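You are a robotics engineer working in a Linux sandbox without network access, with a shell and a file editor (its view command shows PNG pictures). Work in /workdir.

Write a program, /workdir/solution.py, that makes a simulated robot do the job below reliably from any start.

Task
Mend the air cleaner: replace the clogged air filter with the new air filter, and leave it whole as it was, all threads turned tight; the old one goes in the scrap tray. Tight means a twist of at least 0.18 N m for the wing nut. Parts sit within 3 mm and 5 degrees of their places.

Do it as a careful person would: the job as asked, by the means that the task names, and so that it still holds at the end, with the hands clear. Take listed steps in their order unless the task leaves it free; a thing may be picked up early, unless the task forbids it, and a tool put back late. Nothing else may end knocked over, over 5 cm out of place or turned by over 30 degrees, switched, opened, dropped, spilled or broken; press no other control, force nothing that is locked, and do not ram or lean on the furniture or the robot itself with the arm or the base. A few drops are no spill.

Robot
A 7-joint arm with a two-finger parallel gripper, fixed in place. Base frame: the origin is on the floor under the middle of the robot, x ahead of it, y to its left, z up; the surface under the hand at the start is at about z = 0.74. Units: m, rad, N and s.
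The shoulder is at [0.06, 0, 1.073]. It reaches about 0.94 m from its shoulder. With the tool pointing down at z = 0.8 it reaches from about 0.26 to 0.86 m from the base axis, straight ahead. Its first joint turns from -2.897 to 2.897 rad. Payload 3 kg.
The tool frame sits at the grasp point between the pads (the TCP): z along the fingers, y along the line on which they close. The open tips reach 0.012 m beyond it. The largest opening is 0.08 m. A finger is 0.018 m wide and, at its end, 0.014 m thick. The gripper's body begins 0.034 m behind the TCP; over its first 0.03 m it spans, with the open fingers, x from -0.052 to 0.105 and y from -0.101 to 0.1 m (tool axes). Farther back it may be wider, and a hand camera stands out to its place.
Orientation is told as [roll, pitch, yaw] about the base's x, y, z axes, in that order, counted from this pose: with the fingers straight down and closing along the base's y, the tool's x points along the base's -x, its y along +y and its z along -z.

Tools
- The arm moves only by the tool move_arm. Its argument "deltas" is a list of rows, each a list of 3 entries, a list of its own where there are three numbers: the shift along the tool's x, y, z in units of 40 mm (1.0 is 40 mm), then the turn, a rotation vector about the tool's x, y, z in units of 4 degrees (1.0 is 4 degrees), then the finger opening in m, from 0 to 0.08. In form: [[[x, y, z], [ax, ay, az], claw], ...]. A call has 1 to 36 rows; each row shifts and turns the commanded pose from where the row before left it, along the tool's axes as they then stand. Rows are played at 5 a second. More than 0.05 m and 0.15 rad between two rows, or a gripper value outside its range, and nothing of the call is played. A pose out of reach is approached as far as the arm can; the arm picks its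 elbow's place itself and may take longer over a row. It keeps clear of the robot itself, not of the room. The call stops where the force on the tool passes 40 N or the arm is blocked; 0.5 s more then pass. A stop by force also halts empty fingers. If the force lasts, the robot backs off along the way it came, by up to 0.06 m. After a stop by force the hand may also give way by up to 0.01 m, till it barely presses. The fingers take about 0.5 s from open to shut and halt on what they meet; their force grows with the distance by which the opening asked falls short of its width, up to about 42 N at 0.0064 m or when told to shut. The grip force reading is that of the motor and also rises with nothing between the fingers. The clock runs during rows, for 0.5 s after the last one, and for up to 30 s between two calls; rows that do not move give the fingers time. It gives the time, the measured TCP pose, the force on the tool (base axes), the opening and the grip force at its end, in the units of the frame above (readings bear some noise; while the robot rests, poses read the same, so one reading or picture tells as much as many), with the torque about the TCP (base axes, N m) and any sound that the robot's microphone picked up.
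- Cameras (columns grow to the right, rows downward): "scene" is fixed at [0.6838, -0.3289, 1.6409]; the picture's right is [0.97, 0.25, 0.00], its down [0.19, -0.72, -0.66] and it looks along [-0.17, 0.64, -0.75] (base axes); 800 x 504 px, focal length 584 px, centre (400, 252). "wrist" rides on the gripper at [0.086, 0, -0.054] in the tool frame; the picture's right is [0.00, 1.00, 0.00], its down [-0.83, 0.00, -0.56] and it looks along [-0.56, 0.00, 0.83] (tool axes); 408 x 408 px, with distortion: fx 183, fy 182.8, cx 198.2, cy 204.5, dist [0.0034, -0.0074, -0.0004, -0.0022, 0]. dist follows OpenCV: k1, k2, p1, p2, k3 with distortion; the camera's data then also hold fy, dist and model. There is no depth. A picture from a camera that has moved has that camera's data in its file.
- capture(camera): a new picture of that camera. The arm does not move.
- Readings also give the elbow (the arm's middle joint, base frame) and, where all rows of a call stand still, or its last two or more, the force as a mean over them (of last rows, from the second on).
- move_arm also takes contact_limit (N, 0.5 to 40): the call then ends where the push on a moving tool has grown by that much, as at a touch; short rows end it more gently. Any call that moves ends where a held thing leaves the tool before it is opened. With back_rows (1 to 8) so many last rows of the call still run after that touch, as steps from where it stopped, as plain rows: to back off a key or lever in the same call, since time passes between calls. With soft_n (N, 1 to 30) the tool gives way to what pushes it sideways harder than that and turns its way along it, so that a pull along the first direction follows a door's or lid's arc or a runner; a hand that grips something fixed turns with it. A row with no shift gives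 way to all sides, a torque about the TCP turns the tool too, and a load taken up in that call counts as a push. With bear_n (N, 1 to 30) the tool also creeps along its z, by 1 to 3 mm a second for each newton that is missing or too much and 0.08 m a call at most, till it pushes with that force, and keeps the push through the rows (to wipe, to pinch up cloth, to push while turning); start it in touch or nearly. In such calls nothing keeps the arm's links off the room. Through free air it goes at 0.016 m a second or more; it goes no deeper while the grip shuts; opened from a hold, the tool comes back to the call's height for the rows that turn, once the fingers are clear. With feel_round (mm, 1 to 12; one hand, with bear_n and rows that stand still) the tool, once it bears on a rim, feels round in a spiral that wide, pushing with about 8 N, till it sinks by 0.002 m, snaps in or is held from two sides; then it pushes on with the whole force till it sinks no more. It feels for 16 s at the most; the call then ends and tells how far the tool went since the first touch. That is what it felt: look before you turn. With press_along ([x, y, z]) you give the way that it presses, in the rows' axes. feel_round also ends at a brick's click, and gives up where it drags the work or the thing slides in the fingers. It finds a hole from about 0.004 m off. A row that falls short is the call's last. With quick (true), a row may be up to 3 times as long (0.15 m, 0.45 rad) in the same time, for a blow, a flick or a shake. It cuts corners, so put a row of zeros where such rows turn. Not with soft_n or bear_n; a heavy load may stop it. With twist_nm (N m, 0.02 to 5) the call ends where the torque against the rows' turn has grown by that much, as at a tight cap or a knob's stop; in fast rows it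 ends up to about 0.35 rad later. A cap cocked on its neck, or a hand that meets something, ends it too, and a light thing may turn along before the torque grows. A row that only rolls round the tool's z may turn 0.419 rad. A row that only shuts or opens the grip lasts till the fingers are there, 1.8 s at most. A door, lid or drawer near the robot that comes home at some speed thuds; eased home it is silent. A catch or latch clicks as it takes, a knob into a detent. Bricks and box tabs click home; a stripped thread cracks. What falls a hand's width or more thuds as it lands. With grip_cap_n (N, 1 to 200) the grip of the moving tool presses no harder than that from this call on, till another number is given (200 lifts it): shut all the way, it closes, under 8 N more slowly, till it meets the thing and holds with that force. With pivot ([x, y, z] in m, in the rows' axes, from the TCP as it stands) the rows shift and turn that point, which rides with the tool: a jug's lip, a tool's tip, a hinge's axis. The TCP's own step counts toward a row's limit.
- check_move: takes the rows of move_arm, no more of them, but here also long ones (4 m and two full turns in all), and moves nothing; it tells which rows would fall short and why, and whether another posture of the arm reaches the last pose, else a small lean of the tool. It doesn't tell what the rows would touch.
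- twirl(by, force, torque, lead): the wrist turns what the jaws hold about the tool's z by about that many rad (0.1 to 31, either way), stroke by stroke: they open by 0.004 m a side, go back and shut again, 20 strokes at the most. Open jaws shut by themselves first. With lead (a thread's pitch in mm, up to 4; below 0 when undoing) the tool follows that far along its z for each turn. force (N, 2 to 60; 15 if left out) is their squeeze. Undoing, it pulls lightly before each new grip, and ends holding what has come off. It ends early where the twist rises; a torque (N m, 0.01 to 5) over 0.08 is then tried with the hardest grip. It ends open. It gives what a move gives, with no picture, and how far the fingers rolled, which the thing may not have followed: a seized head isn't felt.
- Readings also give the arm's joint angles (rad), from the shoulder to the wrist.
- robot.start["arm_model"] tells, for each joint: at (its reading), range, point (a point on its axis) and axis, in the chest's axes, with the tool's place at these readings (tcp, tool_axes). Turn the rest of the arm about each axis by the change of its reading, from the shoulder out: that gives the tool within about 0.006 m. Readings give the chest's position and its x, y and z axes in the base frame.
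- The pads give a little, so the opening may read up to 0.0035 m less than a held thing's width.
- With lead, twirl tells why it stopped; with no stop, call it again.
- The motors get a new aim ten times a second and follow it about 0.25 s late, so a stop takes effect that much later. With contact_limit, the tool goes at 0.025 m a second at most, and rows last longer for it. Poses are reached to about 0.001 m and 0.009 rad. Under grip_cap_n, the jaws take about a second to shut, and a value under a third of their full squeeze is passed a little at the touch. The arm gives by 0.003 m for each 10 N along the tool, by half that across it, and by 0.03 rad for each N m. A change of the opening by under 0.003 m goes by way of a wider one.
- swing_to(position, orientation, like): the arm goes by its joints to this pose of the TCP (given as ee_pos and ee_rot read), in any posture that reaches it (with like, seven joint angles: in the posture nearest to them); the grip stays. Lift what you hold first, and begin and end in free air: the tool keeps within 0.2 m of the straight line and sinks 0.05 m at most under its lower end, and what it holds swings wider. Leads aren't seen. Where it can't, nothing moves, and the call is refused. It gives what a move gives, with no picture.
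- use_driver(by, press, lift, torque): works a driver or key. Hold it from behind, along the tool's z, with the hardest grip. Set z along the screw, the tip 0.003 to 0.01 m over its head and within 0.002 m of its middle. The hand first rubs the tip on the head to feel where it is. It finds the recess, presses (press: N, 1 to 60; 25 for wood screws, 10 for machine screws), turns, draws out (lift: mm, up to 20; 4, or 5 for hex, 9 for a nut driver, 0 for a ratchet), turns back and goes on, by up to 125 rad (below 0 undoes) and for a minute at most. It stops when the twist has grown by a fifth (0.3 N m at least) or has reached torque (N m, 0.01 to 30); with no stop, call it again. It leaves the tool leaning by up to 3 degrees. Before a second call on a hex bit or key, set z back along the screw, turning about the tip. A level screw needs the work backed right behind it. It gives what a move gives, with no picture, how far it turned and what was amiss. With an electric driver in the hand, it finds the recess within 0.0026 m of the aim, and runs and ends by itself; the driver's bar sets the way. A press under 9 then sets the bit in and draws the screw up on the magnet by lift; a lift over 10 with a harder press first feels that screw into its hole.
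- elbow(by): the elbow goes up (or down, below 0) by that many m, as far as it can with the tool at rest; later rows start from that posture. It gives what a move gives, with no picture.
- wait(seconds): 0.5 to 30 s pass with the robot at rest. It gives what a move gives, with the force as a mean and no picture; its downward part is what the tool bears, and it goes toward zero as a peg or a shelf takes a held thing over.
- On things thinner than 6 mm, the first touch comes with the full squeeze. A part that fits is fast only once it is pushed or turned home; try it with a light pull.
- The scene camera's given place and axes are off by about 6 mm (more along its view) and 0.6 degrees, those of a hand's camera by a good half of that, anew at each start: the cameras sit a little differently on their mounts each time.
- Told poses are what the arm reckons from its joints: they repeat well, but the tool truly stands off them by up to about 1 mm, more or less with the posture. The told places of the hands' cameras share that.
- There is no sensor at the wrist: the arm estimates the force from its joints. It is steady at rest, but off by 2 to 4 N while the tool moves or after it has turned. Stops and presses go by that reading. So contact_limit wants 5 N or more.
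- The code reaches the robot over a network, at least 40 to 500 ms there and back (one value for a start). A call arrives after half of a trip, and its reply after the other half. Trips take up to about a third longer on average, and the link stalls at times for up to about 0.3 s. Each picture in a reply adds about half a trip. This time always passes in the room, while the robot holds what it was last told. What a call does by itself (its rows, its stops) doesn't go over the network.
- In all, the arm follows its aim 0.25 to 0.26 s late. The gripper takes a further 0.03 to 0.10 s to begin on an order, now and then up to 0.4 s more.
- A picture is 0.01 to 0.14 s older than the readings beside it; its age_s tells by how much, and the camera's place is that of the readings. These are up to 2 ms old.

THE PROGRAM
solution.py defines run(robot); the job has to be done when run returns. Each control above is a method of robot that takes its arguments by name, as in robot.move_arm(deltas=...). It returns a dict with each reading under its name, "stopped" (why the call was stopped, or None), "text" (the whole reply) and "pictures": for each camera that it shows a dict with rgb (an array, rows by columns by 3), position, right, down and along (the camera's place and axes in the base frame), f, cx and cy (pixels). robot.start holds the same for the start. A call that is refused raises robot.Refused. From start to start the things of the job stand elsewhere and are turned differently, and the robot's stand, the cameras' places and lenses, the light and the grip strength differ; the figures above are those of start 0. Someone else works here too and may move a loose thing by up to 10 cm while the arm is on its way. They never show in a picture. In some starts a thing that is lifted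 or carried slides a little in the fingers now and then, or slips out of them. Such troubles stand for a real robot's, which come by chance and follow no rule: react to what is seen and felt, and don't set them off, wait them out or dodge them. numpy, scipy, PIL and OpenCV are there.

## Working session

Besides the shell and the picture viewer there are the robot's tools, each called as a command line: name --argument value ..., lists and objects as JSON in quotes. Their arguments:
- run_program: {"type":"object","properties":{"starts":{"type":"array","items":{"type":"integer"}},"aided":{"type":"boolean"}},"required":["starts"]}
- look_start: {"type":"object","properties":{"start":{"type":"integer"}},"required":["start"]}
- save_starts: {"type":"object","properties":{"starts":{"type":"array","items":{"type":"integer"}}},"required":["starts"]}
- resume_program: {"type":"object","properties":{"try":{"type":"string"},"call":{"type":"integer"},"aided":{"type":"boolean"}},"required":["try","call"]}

Start 0 reads:
t: 0.0
ee_pos: [0.4949, 0.0802, 1.0997]
ee_rot: [0.0, 0.004, -0.005]
ft_force: [0.0, 0.0, 0.0]
moment: [0.0, 0.0, 0.0]
gripper_width: 0.08
grip_force: 0.2
joint angles: [0.162, -0.339, 0.019, 2.354, 0.009, 1.127, 0.182]
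elbow: [0.0331, -0.003, 1.3979]
chest position: [0.0002, -0.0001, 1.073]
chest axes: [[1.0, 0.0, 0.0], [0.0, 1.0, 0.0], [0.0, 0.0, 1.0]]
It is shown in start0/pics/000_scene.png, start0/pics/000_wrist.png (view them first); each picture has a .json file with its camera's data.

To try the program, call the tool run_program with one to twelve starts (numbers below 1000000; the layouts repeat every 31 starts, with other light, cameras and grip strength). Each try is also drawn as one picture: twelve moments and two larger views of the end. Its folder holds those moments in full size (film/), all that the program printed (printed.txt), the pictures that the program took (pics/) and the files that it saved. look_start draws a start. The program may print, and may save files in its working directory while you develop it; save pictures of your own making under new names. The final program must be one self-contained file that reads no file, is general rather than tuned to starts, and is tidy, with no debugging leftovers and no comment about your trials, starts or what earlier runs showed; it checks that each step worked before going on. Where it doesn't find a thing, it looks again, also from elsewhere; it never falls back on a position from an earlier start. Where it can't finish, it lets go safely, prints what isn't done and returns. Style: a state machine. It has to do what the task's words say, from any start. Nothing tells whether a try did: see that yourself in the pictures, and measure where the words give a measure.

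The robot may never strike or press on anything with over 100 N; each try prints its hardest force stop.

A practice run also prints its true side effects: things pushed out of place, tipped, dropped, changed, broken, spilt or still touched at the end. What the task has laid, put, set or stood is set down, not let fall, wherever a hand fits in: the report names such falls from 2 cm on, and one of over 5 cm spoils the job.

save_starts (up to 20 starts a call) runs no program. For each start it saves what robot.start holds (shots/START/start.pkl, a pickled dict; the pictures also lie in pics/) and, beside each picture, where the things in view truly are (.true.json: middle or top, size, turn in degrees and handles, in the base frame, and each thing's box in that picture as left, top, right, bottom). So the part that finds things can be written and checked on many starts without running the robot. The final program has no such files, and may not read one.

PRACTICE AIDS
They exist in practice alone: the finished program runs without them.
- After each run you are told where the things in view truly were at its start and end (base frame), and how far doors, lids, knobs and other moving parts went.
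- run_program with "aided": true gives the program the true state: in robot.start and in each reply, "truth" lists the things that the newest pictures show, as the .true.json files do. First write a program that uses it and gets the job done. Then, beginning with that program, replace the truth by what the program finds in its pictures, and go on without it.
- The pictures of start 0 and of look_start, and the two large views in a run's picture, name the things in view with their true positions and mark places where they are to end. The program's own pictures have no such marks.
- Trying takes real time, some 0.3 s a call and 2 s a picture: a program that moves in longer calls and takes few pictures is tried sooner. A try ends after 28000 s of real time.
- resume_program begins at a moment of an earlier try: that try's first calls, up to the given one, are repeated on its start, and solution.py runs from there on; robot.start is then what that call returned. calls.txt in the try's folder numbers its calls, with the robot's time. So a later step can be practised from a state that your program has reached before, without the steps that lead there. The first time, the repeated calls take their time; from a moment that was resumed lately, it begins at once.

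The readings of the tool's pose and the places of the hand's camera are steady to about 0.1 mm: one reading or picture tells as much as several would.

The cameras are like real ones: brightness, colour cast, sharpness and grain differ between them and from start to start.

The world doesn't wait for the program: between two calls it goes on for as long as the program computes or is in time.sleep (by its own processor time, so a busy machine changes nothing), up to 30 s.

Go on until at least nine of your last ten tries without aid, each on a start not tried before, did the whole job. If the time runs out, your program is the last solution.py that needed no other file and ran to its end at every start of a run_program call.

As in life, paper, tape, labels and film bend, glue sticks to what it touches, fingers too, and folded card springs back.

```bash
cd /workdir; ls -laR . | head -50; cat start0/pics/*.json; nproc; python3 -V
```

```text
.:
total 16
drwxr-xr-x  4 agent agent 4096 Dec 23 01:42 .
drwxr-xr-x 22 root  root  4096 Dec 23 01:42 ..
drwxr-xr-x  2 agent agent 4096 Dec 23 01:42 pics
drwxr-xr-x  3 agent agent 4096 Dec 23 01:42 start0

./pics:
total 8
drwxr-xr-x 2 agent agent 4096 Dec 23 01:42 .
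drwxr-xr-x 4 agent agent 4096 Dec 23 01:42 ..

./start0:
total 12
drwxr-xr-x 3 agent agent 4096 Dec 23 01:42 .
drwxr-xr-x 4 agent agent 4096 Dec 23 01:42 ..
drwxr-xr-x 2 agent agent 4096 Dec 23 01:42 pics

./start0/pics:
total 860
drwxr-xr-x 2 agent agent   4096 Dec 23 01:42 .
drwxr-xr-x 3 agent agent   4096 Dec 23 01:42 ..
-rw-r--r-- 1 agent agent    195 Jan  1  1970 000_scene.json
-rw-r--r-- 1 agent agent 616911 Jan  1  1970 000_scene.png
-rw-r--r-- 1 agent agent    274 Jan  1  1970 000_wrist.json
-rw-r--r-- 1 agent agent 244556 Jan  1  1970 000_wrist.png
{"position": [0.6838, -0.3289, 1.6409], "right": [0.968, 0.251, 0.0], "down": [0.1879, -0.7245, -0.6632], "along": [-0.1665, 0.642, -0.7484], "f": 584.2, "cx": 400.0, "cy": 252.0, "age_s": 0.037}{"position": [0.4093, 0.0806, 1.1542], "right": [0.0061, 1.0, 0.0004], "down": [0.8298, -0.0053, 0.558], "along": [0.558, -0.0031, -0.8298], "f": 183.0, "cx": 198.2, "cy": 204.5, "fy": 182.8, "dist": [0.0034, -0.0074, -0.0004, -0.0022, 0], "model": "radial", "age_s": 0.027}2
Python 3.13.15
```

View /workdir/start0/pics/000_scene.png

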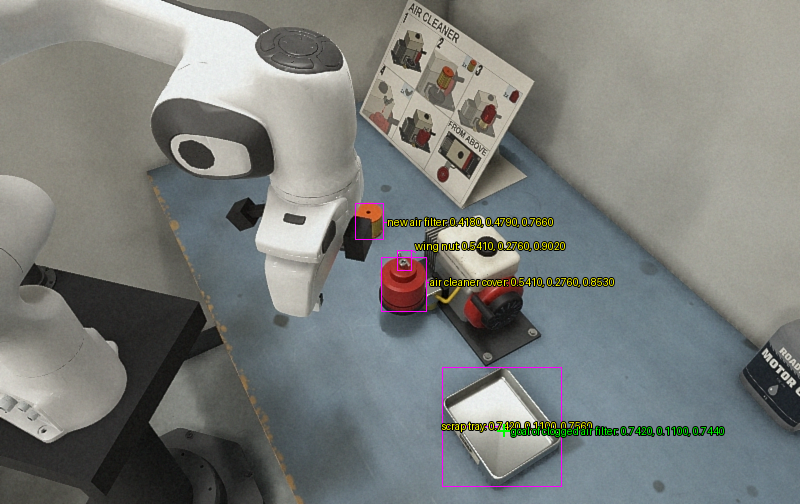

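View /workdir/start0/pics/000_wrist.png

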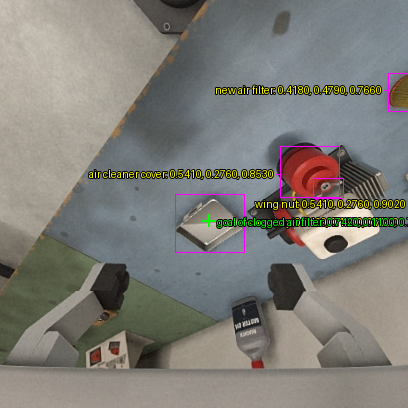

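save_starts --starts '[0,1,2,3,4,5,6,7,8,9,10,11,12,13,14,15,16,17,18,19]'

```text
shots/0: start.pkl, pics/000_scene.true.json, pics/000_wrist.true.json
shots/1: start.pkl, pics/000_scene.true.json, pics/000_wrist.true.json
shots/2: start.pkl, pics/000_scene.true.json, pics/000_wrist.true.json
shots/3: start.pkl, pics/000_scene.true.json, pics/000_wrist.true.json
shots/4: start.pkl, pics/000_scene.true.json, pics/000_wrist.true.json
shots/5: start.pkl, pics/000_scene.true.json, pics/000_wrist.true.json
shots/6: start.pkl, pics/000_scene.true.json, pics/000_wrist.true.json
shots/7: start.pkl, pics/000_scene.true.json, pics/000_wrist.true.json
shots/8: start.pkl, pics/000_scene.true.json, pics/000_wrist.true.json
shots/9: start.pkl, pics/000_scene.true.json, pics/000_wrist.true.json
shots/10: start.pkl, pics/000_scene.true.json, pics/000_wrist.true.json
shots/11: start.pkl, pics/000_scene.true.json, pics/000_wrist.true.json
shots/12: start.pkl, pics/000_scene.true.json, pics/000_wrist.true.json
shots/13: start.pkl, pics/000_scene.true.json, pics/000_wrist.true.json
shots/14: start.pkl, pics/000_scene.true.json, pics/000_wrist.true.json
shots/15: start.pkl, pics/000_scene.true.json, pics/000_wrist.true.json
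shots/16: start.pkl, pics/000_scene.true.json, pics/000_wrist.true.json
shots/17: start.pkl, pics/000_scene.true.json, pics/000_wrist.true.json
shots/18: start.pkl, pics/000_scene.true.json, pics/000_wrist.true.json
shots/19: start.pkl, pics/000_scene.true.json, pics/000_wrist.true.json
```

```bash
cd /workdir; ls -R shots | head -30; cat shots/0/pics/*.true.json; python3 -c "
import pickle
d=pickle.load(open('shots/0/start.pkl','rb'))
for k,v in d.items():
    if k!='pictures': print(k,v)
for k,v in d['pictures'].items(): print(k,{a:(b if a!='rgb' else b.shape) for a,b in v.items()})
"; pip list 2>/dev/null
```

```text
shots:
0
1
10
11
12
13
14
15
16
17
18
19
2
3
4
5
6
7
8
9

shots/0:
pics
start.pkl

shots/0/pics:
000_scene.json
000_scene.png
000_scene.true.json
{"time_s": 0.0, "things": [{"name": "new air filter", "centre": [0.418, 0.479, 0.766], "size": [0.056, 0.056, 0.052], "yaw": -134.0, "tilt": 0, "foot_top_z": [0.74, 0.792], "box": [355, 203, 383, 239]}, {"name": "air cleaner cover", "centre": [0.541, 0.276, 0.853], "size": [0.076, 0.074, 0.077], "yaw": -45.0, "tilt": 0, "foot_top_z": [0.815, 0.892], "box": [381, 257, 426, 311]}, {"name": "wing nut", "centre": [0.541, 0.276, 0.902], "size": [0.038, 0.013, 0.021], "yaw": -45.0, "tilt": 0, "foot_top_z": [0.892, 0.913], "box": [397, 250, 411, 270]}, {"name": "scrap", "top": [0.742, 0.11, 0.744], "size": [0.144, 0.124], "yaw": -45.0}, {"name": "scrap tray", "centre": [0.742, 0.11, 0.756], "size": [0.15, 0.13, 0.032], "yaw": -45.0, "tilt": 0, "foot_top_z": [0.74, 0.772], "box": [442, 367, 561, 486]}]}{"time_s": 0.0, "things": [{"name": "new air filter", "centre": [0.418, 0.479, 0.766], "size": [0.056, 0.056, 0.052], "yaw": -134.0, "tilt": 0, "foot_top_z": [0.74, 0.792], "box": [388, 73, 418, 111]}, {"name": "air cleaner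 cover", "centre": [0.541, 0.276, 0.853], "size": [0.076, 0.074, 0.077], "yaw": -45.0, "tilt": 0, "foot_top_z": [0.815, 0.892], "box": [280, 146, 339, 197]}, {"name": "wing nut", "centre": [0.541, 0.276, 0.902], "size": [0.038, 0.013, 0.021], "yaw": -45.0, "tilt": 0, "foot_top_z": [0.892, 0.913], "box": [313, 178, 343, 198]}, {"name": "scrap", "top": [0.742, 0.11, 0.744], "size": [0.144, 0.124], "yaw": -45.0}, {"name": "scrap tray", "centre": [0.742, 0.11, 0.756], "size": [0.15, 0.13, 0.032], "yaw": -45.0, "tilt": 0, "foot_top_z": [0.74, 0.772], "box": [175, 194, 244, 252]}]}stopped None
text t: 0.0
ee_pos: [0.4949, 0.0802, 1.0997]
ee_rot: [0.0, 0.004, -0.005]
ft_force: [0.0, 0.0, 0.0]
moment: [0.0, 0.0, 0.0]
gripper_width: 0.08
grip_force: 0.2
joint angles: [0.162, -0.339, 0.019, 2.354, 0.009, 1.127, 0.182]
elbow: [0.0331, -0.003, 1.3979]
chest position: [0.0002, -0.0001, 1.073]
chest axes: [[1.0, 0.0, 0.0], [0.0, 1.0, 0.0], [0.0, 0.0, 1.0]]
t 0.0
ee_pos [0.4949, 0.0802, 1.0997]
ee_rot [0.0, 0.004, -0.005]
ft_force [0.0, 0.0, 0.0]
moment [0.0, 0.0, 0.0]
gripper_width 0.08
grip_force 0.2
joint angles [0.162, -0.339, 0.019, 2.354, 0.009, 1.127, 0.182]
elbow [0.0331, -0.003, 1.3979]
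chest position [0.0002, -0.0001, 1.073]
chest axes [[1.0, 0.0, 0.0], [0.0, 1.0, 0.0], [0.0, 0.0, 1.0]]
arm_model {'at': [0.16179, -0.33772, 0.0185, 2.35515, 0.0082, 1.12801, 0.18099], 'range': [[-2.86234, 2.86234], [-1.72788, 1.72788], [-2.86234, 2.86234], [0.10472, 3.03687], [-2.86234, 2.86234], [-0.57596, 3.12414], [-3.64774, 2.07694]], 'point': [[0.06, 0.0, 0.0], [0.06, 0.0, 0.0], [-0.0434, -0.0169, 0.2981], [0.0332, -0.0028, 0.3255], [0.4091, 0.0647, 0.234], [0.4091, 0.0647, 0.234], [0.4954, 0.0802, 0.1267]], 'axis': [[0.0, 0.0, 1.0], [-0.1611, 0.9869, 0.0], [-0.3271, -0.0534, 0.9435], [-0.1783, 0.984, -0.0061], [0.8879, 0.1582, -0.432], [-0.1748, 0.9846, 0.0012], [-0.0041, 0.0005, -1.0]], 'slides': [False, False, False, False, False, False, False], 'tcp': [0.4949, 0.0802, 0.0267], 'tool_axes': [[-1.0, 0.0052, 0.0041], [0.0052, 1.0, 0.0005], [-0.0041, 0.0005, -1.0]]}
scene {'position': array([ 0.6838, -0.3289,  1.6409]), 'right': array([0.968, 0.251, 0.   ]), 'down': array([ 0.1879, -0.7245, -0.6632]), 'along': array([-0.1665,  0.642 , -0.7484]), 'f': 584.2, 'cx': 400.0, 'cy': 252.0, 'age_s': 0.037, 'rgb': (504, 800, 3)}
wrist {'position': array([0.4093, 0.0806, 1.1542]), 'right': array([6.1e-03, 1.0e+00, 4.0e-04]), 'down': array([ 0.8298, -0.0053,  0.558 ]), 'along': array([ 0.558 , -0.0031, -0.8298]), 'f': 183.0, 'cx': 198.2, 'cy': 204.5, 'fy': 182.8, 'dist': array([ 0.0034, -0.0074, -0.0004, -0.0022,  0.    ]), 'model': 'radial', 'age_s': 0.027, 'rgb': (408, 408, 3)}
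```

save_starts --starts '[20,21,22,23,24,25,26,27,28,29,30]'

```text
shots/20: start.pkl, pics/000_scene.true.json, pics/000_wrist.true.json
shots/21: start.pkl, pics/000_scene.true.json, pics/000_wrist.true.json
shots/22: start.pkl, pics/000_scene.true.json, pics/000_wrist.true.json
shots/23: start.pkl, pics/000_scene.true.json, pics/000_wrist.true.json
shots/24: start.pkl, pics/000_scene.true.json, pics/000_wrist.true.json
shots/25: start.pkl, pics/000_scene.true.json, pics/000_wrist.true.json
shots/26: start.pkl, pics/000_scene.true.json, pics/000_wrist.true.json
shots/27: start.pkl, pics/000_scene.true.json, pics/000_wrist.true.json
shots/28: start.pkl, pics/000_scene.true.json, pics/000_wrist.true.json
shots/29: start.pkl, pics/000_scene.true.json, pics/000_wrist.true.json
shots/30: start.pkl, pics/000_scene.true.json, pics/000_wrist.true.json
```

```bash
cd /workdir; mkdir -p dev; cat > dev/ov.py <<'E'
import pickle,json,numpy as np
from PIL import Image
for s in range(31):
    d=pickle.load(open(f'shots/{s}/start.pkl','rb'))
    T={}
    for c in ('scene','wrist'):
        for t in json.load(open(f'shots/{s}/pics/000_{c}.true.json'))['things']: T[t['name']]=t
    print(s,d['ee_pos'],d['ee_rot'],d['pictures']['scene']['position'],d['pictures']['scene']['f'],d['chest position'])
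    for n,t in T.items():
        if n!='scrap': print('    ',n,t.get('centre'),t['size'],t['yaw'],t.get('foot_top_z'))
for k in range(0,31,6):
    im=Image.new('RGB',(1600,1512))
    for i in range(6):
        if k+i>30: break
        d=pickle.load(open(f'shots/{k+i}/start.pkl','rb'))
        im.paste(Image.fromarray(d['pictures']['scene']['rgb']),((i%2)*800,(i//2)*504))
    im.save(f'dev/ov{k//6}.png')
E
python3 dev/ov.py
```

```text
0 [0.4949, 0.0802, 1.0997] [0.0, 0.004, -0.005] [ 0.6838 -0.3289  1.6409] 584.2 [0.0002, -0.0001, 1.073]
     new air filter [0.418, 0.479, 0.766] [0.056, 0.056, 0.052] -134.0 [0.74, 0.792]
     air cleaner cover [0.541, 0.276, 0.853] [0.076, 0.074, 0.077] -45.0 [0.815, 0.892]
     wing nut [0.541, 0.276, 0.902] [0.038, 0.013, 0.021] -45.0 [0.892, 0.913]
     scrap tray [0.742, 0.11, 0.756] [0.15, 0.13, 0.032] -45.0 [0.74, 0.772]
1 [0.3904, 0.3987, 1.1442] [0.0, 0.002, 0.0] [1.1578 0.2562 1.7566] 692.4 [-0.0, -0.0001, 1.0728]
     new air filter [0.077, 0.49, 0.766] [0.056, 0.056, 0.052] 172.0 [0.74, 0.792]
     air cleaner cover [0.237, 0.578, 0.853] [0.076, 0.074, 0.077] 0.0 [0.815, 0.892]
     wing nut [0.237, 0.578, 0.902] [0.038, 0.013, 0.021] 0.0 [0.892, 0.913]
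2 [0.3309, 0.2276, 1.1734] [0.0, 0.0, 0.002] [ 0.5156 -0.3375  1.4795] 664.2 [0.0001, -0.0, 1.0731]
     new air filter [0.474, 0.477, 0.766] [0.056, 0.056, 0.052] 9.0 [0.74, 0.792]
     air cleaner cover [0.541, 0.277, 0.853] [0.076, 0.074, 0.077] -45.0 [0.815, 0.892]
     wing nut [0.541, 0.277, 0.902] [0.038, 0.013, 0.021] -45.0 [0.892, 0.913]
3 [0.2944, 0.3128, 1.1766] [0.0, 0.0, 0.0] [0.757  0.2526 1.5175] 606.9 [-0.0001, 0.0001, 1.0732]
     new air filter [0.249, 0.578, 0.766] [0.056, 0.056, 0.052] -164.0 [0.74, 0.792]
     air cleaner cover [0.137, 0.578, 0.853] [0.076, 0.074, 0.077] 0.0 [0.815, 0.892]
     wing nut [0.137, 0.578, 0.902] [0.038, 0.013, 0.021] 0.0 [0.892, 0.913]
4 [0.335, 0.3774, 1.1244] [-0.002, 0.0, 0.0] [ 0.6995 -0.302   1.6427] 692.4 [0.0001, -0.0, 1.073]
     new air filter [0.431, 0.242, 0.766] [0.056, 0.056, 0.052] -98.0 [0.74, 0.792]
     air cleaner cover [0.612, 0.206, 0.853] [0.076, 0.074, 0.077] -45.0 [0.815, 0.892]
     wing nut [0.612, 0.206, 0.902] [0.038, 0.013, 0.021] -45.0 [0.892, 0.913]
5 [0.3042, 0.3781, 1.1043] [0.002, -0.002, 0.002] [ 0.8822 -0.0419  1.7405] 692.4 [0.0001, -0.0003, 1.0731]
     new air filter [0.07, 0.77, 0.766] [0.056, 0.056, 0.052] -99.0 [0.74, 0.792]
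     air cleaner cover [0.287, 0.678, 0.853] [0.076, 0.074, 0.077] 0.0 [0.815, 0.892]
     wing nut [0.287, 0.678, 0.902] [0.038, 0.013, 0.021] 0.0 [0.892, 0.913]
     scrap tray [0.261, 0.59, 0.756] [0.15, 0.13, 0.032] -130.0 [0.74, 0.772]
6 [0.4929, 0.2371, 1.1153] [0.0, 0.0, 0.0] [ 0.5327 -1.1062  1.7842] 692.4 [0.0001, -0.0001, 1.0732]
     new air filter [0.404, 0.499, 0.766] [0.056, 0.056, 0.052] -166.0 [0.74, 0.792]
     air cleaner cover [0.541, 0.347, 0.853] [0.076, 0.074, 0.077] -45.0 [0.815, 0.892]
     wing nut [0.541, 0.347, 0.902] [0.038, 0.013, 0.021] -45.0 [0.892, 0.913]
     scrap tray [0.742, 0.181, 0.756] [0.15, 0.13, 0.032] -45.0 [0.74, 0.772]
7 [0.4561, 0.0174, 1.1601] [0.002, 0.0, -0.002] [ 0.6308 -0.2502  1.6551] 571.0 [-0.0002, 0.0001, 1.0731]
     new air filter [0.289, 0.531, 0.766] [0.056, 0.056, 0.052] 15.0 [0.74, 0.792]
     air cleaner cover [0.506, 0.312, 0.853] [0.076, 0.074, 0.077] -45.0 [0.815, 0.892]
     wing nut [0.506, 0.312, 0.902] [0.038, 0.013, 0.021] -45.0 [0.892, 0.913]
8 [-0.1715, 0.4537, 1.1641] [0.0, 0.0, 0.0] [ 0.8259 -0.1785  1.7831] 692.4 [0.0001, 0.0, 1.073]
     new air filter [0.064, 0.589, 0.766] [0.056, 0.056, 0.052] -87.0 [0.74, 0.792]
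     air cleaner cover [0.187, 0.578, 0.853] [0.076, 0.074, 0.077] 0.0 [0.815, 0.892]
     wing nut [0.187, 0.578, 0.902] [0.038, 0.013, 0.021] 0.0 [0.892, 0.913]
9 [0.1629, 0.408, 1.114] [0.001, 0.0, 0.003] [0.999  0.3581 1.8831] 692.4 [-0.0001, -0.0001, 1.073]
     new air filter [0.07, 0.519, 0.766] [0.056, 0.056, 0.052] 88.0 [0.74, 0.792]
     air cleaner cover [0.187, 0.528, 0.853] [0.076, 0.074, 0.077] 0.0 [0.815, 0.892]
     wing nut [0.187, 0.528, 0.902] [0.038, 0.013, 0.021] 0.0 [0.892, 0.913]
10 [0.2548, -0.4458, 1.1657] [0.0, 0.0, 0.002] [-0.2346 -0.6742  1.2777] 692.4 [0.0001, -0.0, 1.0731]
     new air filter [0.581, -0.171, 0.766] [0.056, 0.056, 0.052] 140.0 [0.74, 0.792]
     air cleaner cover [0.578, -0.237, 0.853] [0.076, 0.074, 0.077] -90.0 [0.815, 0.892]
     wing nut [0.578, -0.237, 0.902] [0.038, 0.013, 0.021] -90.0 [0.892, 0.913]
11 [0.3932, 0.1298, 1.1909] [0.0, 0.0, 0.0] [ 0.9701 -0.1821  1.6419] 527.0 [-0.0001, -0.0, 1.0731]
     new air filter [0.45, 0.513, 0.766] [0.056, 0.056, 0.052] 38.0 [0.74, 0.792]
     air cleaner cover [0.612, 0.276, 0.853] [0.076, 0.074, 0.077] -45.0 [0.815, 0.892]
     wing nut [0.612, 0.276, 0.902] [0.038, 0.013, 0.021] -45.0 [0.892, 0.913]
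12 [0.2984, 0.4735, 1.1094] [-0.002, 0.0, 0.0] [0.858  0.5249 1.5277] 569.1 [-0.0, -0.0001, 1.073]
     new air filter [0.123, 0.507, 0.766] [0.056, 0.056, 0.052] 41.0 [0.74, 0.792]
     air cleaner cover [0.137, 0.628, 0.853] [0.076, 0.074, 0.077] 0.0 [0.815, 0.892]
     wing nut [0.137, 0.628, 0.902] [0.038, 0.013, 0.021] 0.0 [0.892, 0.913]
     scrap tray [0.397, 0.653, 0.756] [0.15, 0.13, 0.032] 0.0 [0.74, 0.772]
13 [-0.0261, 0.3867, 1.1537] [0.0, 0.001, 0.0] [0.8705 0.3849 1.6077] 500.1 [-0.0001, 0.0001, 1.073]
     new air filter [0.149, 0.533, 0.766] [0.056, 0.056, 0.052] -33.0 [0.74, 0.792]
     air cleaner cover [0.287, 0.528, 0.853] [0.076, 0.074, 0.077] 0.0 [0.815, 0.892]
     wing nut [0.287, 0.528, 0.902] [0.038, 0.013, 0.021] 0.0 [0.892, 0.913]
14 [0.047, 0.5066, 1.1203] [0.0, 0.0, 0.0] [0.8526 0.3343 1.5379] 604.4 [0.0002, -0.0, 1.0731]
     new air filter [0.046, 0.572, 0.766] [0.056, 0.056, 0.052] -39.0 [0.74, 0.792]
     air cleaner cover [0.187, 0.578, 0.853] [0.076, 0.074, 0.077] 0.0 [0.815, 0.892]
     wing nut [0.187, 0.578, 0.902] [0.038, 0.013, 0.021] 0.0 [0.892, 0.913]
15 [0.4009, 0.1887, 1.1769] [-0.002, 0.002, 0.002] [ 0.6144 -0.2279  1.6492] 579.1 [0.0002, 0.0, 1.073]
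     new air filter [0.421, 0.471, 0.766] [0.056, 0.056, 0.052] 168.0 [0.74, 0.792]
     air cleaner cover [0.541, 0.347, 0.853] [0.076, 0.074, 0.077] -45.0 [0.815, 0.892]
     wing nut [0.541, 0.347, 0.902] [0.038, 0.013, 0.021] -45.0 [0.892, 0.913]
16 [0.4129, 0.18, 1.0889] [0.0, 0.0, 0.0] [8.4630e-01 1.1000e-03 1.5035e+00] 692.4 [0.0001, 0.0001, 1.073]
     new air filter [0.154, 0.348, 0.766] [0.056, 0.056, 0.052] 90.0 [0.74, 0.792]
     air cleaner cover [0.187, 0.528, 0.853] [0.076, 0.074, 0.077] 0.0 [0.815, 0.892]
     wing nut [0.187, 0.528, 0.902] [0.038, 0.013, 0.021] 0.0 [0.892, 0.913]
17 [0.3898, 0.3164, 1.1429] [0.0, 0.0, 0.002] [ 0.8506 -0.1079  1.7187] 524.4 [0.0001, 0.0001, 1.0729]
     new air filter [0.494, 0.596, 0.766] [0.056, 0.056, 0.052] -63.0 [0.74, 0.792]
     air cleaner cover [0.612, 0.347, 0.853] [0.076, 0.074, 0.077] -45.0 [0.815, 0.892]
     wing nut [0.612, 0.347, 0.902] [0.038, 0.013, 0.021] -45.0 [0.892, 0.913]
18 [-0.0106, 0.4957, 1.169] [0.0, -0.002, 0.0] [ 0.9613 -0.1547  1.7208] 692.4 [-0.0002, -0.0001, 1.0729]
     new air filter [0.044, 0.505, 0.766] [0.056, 0.056, 0.052] -85.0 [0.74, 0.792]
     air cleaner cover [0.187, 0.528, 0.853] [0.076, 0.074, 0.077] 0.0 [0.815, 0.892]
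     wing nut [0.187, 0.528, 0.902] [0.038, 0.013, 0.021] 0.0 [0.892, 0.913]
19 [0.152, 0.3439, 1.1798] [0.0, 0.0, 0.0] [ 1.094  -0.2446  1.1728] 692.4 [0.0, -0.0, 1.0731]
     new air filter [0.034, 0.534, 0.766] [0.056, 0.056, 0.052] 57.0 [0.74, 0.792]
     air cleaner cover [0.137, 0.578, 0.853] [0.076, 0.074, 0.077] 0.0 [0.815, 0.892]
     wing nut [0.137, 0.578, 0.902] [0.038, 0.013, 0.021] 0.0 [0.892, 0.913]
20 [-0.0639, 0.4915, 1.184] [0.0, 0.0, 0.0] [0.8216 0.5701 1.446 ] 557.9 [0.0001, -0.0001, 1.0728]
     new air filter [0.108, 0.648, 0.766] [0.056, 0.056, 0.052] -53.0 [0.74, 0.792]
     air cleaner cover [0.237, 0.678, 0.853] [0.076, 0.074, 0.077] 0.0 [0.815, 0.892]
     wing nut [0.237, 0.678, 0.902] [0.038, 0.013, 0.021] 0.0 [0.892, 0.913]
21 [0.3916, 0.1231, 1.1009] [0.0, 0.0, 0.0] [ 0.6801 -0.4125  1.5076] 692.4 [-0.0001, -0.0, 1.0729]
     new air filter [0.37, 0.321, 0.766] [0.056, 0.056, 0.052] 72.0 [0.74, 0.792]
     air cleaner cover [0.612, 0.206, 0.853] [0.076, 0.074, 0.077] -45.0 [0.815, 0.892]
     wing nut [0.612, 0.206, 0.902] [0.038, 0.013, 0.021] -45.0 [0.892, 0.913]
     scrap tray [0.545, 0.186, 0.756] [0.15, 0.13, 0.032] 90.0 [0.74, 0.772]
22 [0.4593, 0.241, 1.1152] [0.0, 0.0, 0.0] [0.9102 0.4111 1.5435] 570.0 [0.0001, -0.0001, 1.0729]
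     new air filter [0.112, 0.63, 0.766] [0.056, 0.056, 0.052] 158.0 [0.74, 0.792]
     air cleaner cover [0.237, 0.628, 0.853] [0.076, 0.074, 0.077] 0.0 [0.815, 0.892]
     wing nut [0.237, 0.628, 0.902] [0.038, 0.013, 0.021] 0.0 [0.892, 0.913]
23 [0.3651, -0.2175, 1.144] [0.0, 0.0, 0.0] [-0.3737 -0.3628  1.4155] 682.2 [-0.0003, -0.0001, 1.073]
     new air filter [0.354, -0.455, 0.766] [0.056, 0.056, 0.052] 141.0 [0.74, 0.792]
     air cleaner cover [0.312, -0.506, 0.853] [0.076, 0.074, 0.077] -135.0 [0.815, 0.892]
     wing nut [0.312, -0.506, 0.902] [0.038, 0.013, 0.021] -135.0 [0.892, 0.913]
24 [0.3689, 0.1746, 1.1717] [0.0, 0.002, 0.002] [0.9668 0.2246 1.4614] 625.7 [0.0001, 0.0001, 1.073]
     new air filter [0.292, 0.483, 0.766] [0.056, 0.056, 0.052] -102.0 [0.74, 0.792]
     air cleaner cover [0.237, 0.628, 0.853] [0.076, 0.074, 0.077] 0.0 [0.815, 0.892]
     wing nut [0.237, 0.628, 0.902] [0.038, 0.013, 0.021] 0.0 [0.892, 0.913]
25 [0.3494, 0.4373, 1.0916] [0.0, 0.0, -0.002] [ 0.404  -0.4087  1.6385] 692.4 [-0.0001, 0.0001, 1.073]
     new air filter [0.416, 0.493, 0.766] [0.056, 0.056, 0.052] -140.0 [0.74, 0.792]
     air cleaner cover [0.612, 0.206, 0.853] [0.076, 0.074, 0.077] -45.0 [0.815, 0.892]
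     wing nut [0.612, 0.206, 0.902] [0.038, 0.013, 0.021] -45.0 [0.892, 0.913]
     air cleaner leaflet [0.591, 0.622, 0.873] [0.42, 0.193, 0.265] -65.0 [0.74, 1.005]
26 [0.4006, 0.1072, 1.0935] [0.0, 0.0, 0.0] [ 0.0953 -0.8534  1.2891] 692.4 [0.0001, -0.0, 1.0729]
     new air filter [0.398, 0.442, 0.766] [0.056, 0.056, 0.052] 27.0 [0.74, 0.792]
     air cleaner cover [0.506, 0.312, 0.853] [0.076, 0.074, 0.077] -45.0 [0.815, 0.892]
     wing nut [0.506, 0.312, 0.902] [0.038, 0.013, 0.021] -45.0 [0.892, 0.913]
27 [0.1031, 0.3658, 1.1642] [0.0, 0.002, 0.0] [1.5206 0.022  1.8279] 692.4 [-0.0, -0.0001, 1.0731]
     new air filter [-0.011, 0.559, 0.766] [0.056, 0.056, 0.052] -42.0 [0.74, 0.792]
     air cleaner cover [0.237, 0.578, 0.853] [0.076, 0.074, 0.077] 0.0 [0.815, 0.892]
     wing nut [0.237, 0.578, 0.902] [0.038, 0.013, 0.021] 0.0 [0.892, 0.913]
28 [0.3659, 0.3186, 1.1309] [0.0, 0.0, 0.0] [ 0.9755 -0.1053  1.5883] 536.3 [-0.0, 0.0001, 1.073]
     new air filter [0.35, 0.47, 0.766] [0.056, 0.056, 0.052] -150.0 [0.74, 0.792]
     air cleaner cover [0.541, 0.347, 0.853] [0.076, 0.074, 0.077] -45.0 [0.815, 0.892]
     wing nut [0.541, 0.347, 0.902] [0.038, 0.013, 0.021] -45.0 [0.892, 0.913]
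29 [0.1925, 0.4136, 1.0984] [0.002, 0.0, 0.0] [ 0.7527 -0.3084  1.5851] 646.9 [-0.0001, 0.0, 1.0729]
     new air filter [0.48, 0.531, 0.766] [0.056, 0.056, 0.052] 31.0 [0.74, 0.792]
     air cleaner cover [0.612, 0.347, 0.853] [0.076, 0.074, 0.077] -45.0 [0.815, 0.892]
     wing nut [0.612, 0.347, 0.902] [0.038, 0.013, 0.021] -45.0 [0.892, 0.913]
30 [0.0968, 0.4813, 1.1626] [0.0, -0.002, -0.002] [0.6629 0.3319 1.7069] 637.7 [0.0002, -0.0001, 1.073]
     new air filter [0.183, 0.497, 0.766] [0.056, 0.056, 0.052] 115.0 [0.74, 0.792]
     air cleaner cover [0.187, 0.628, 0.853] [0.076, 0.074, 0.077] 0.0 [0.815, 0.892]
     wing nut [0.187, 0.628, 0.902] [0.038, 0.013, 0.021] 0.0 [0.892, 0.913]
```

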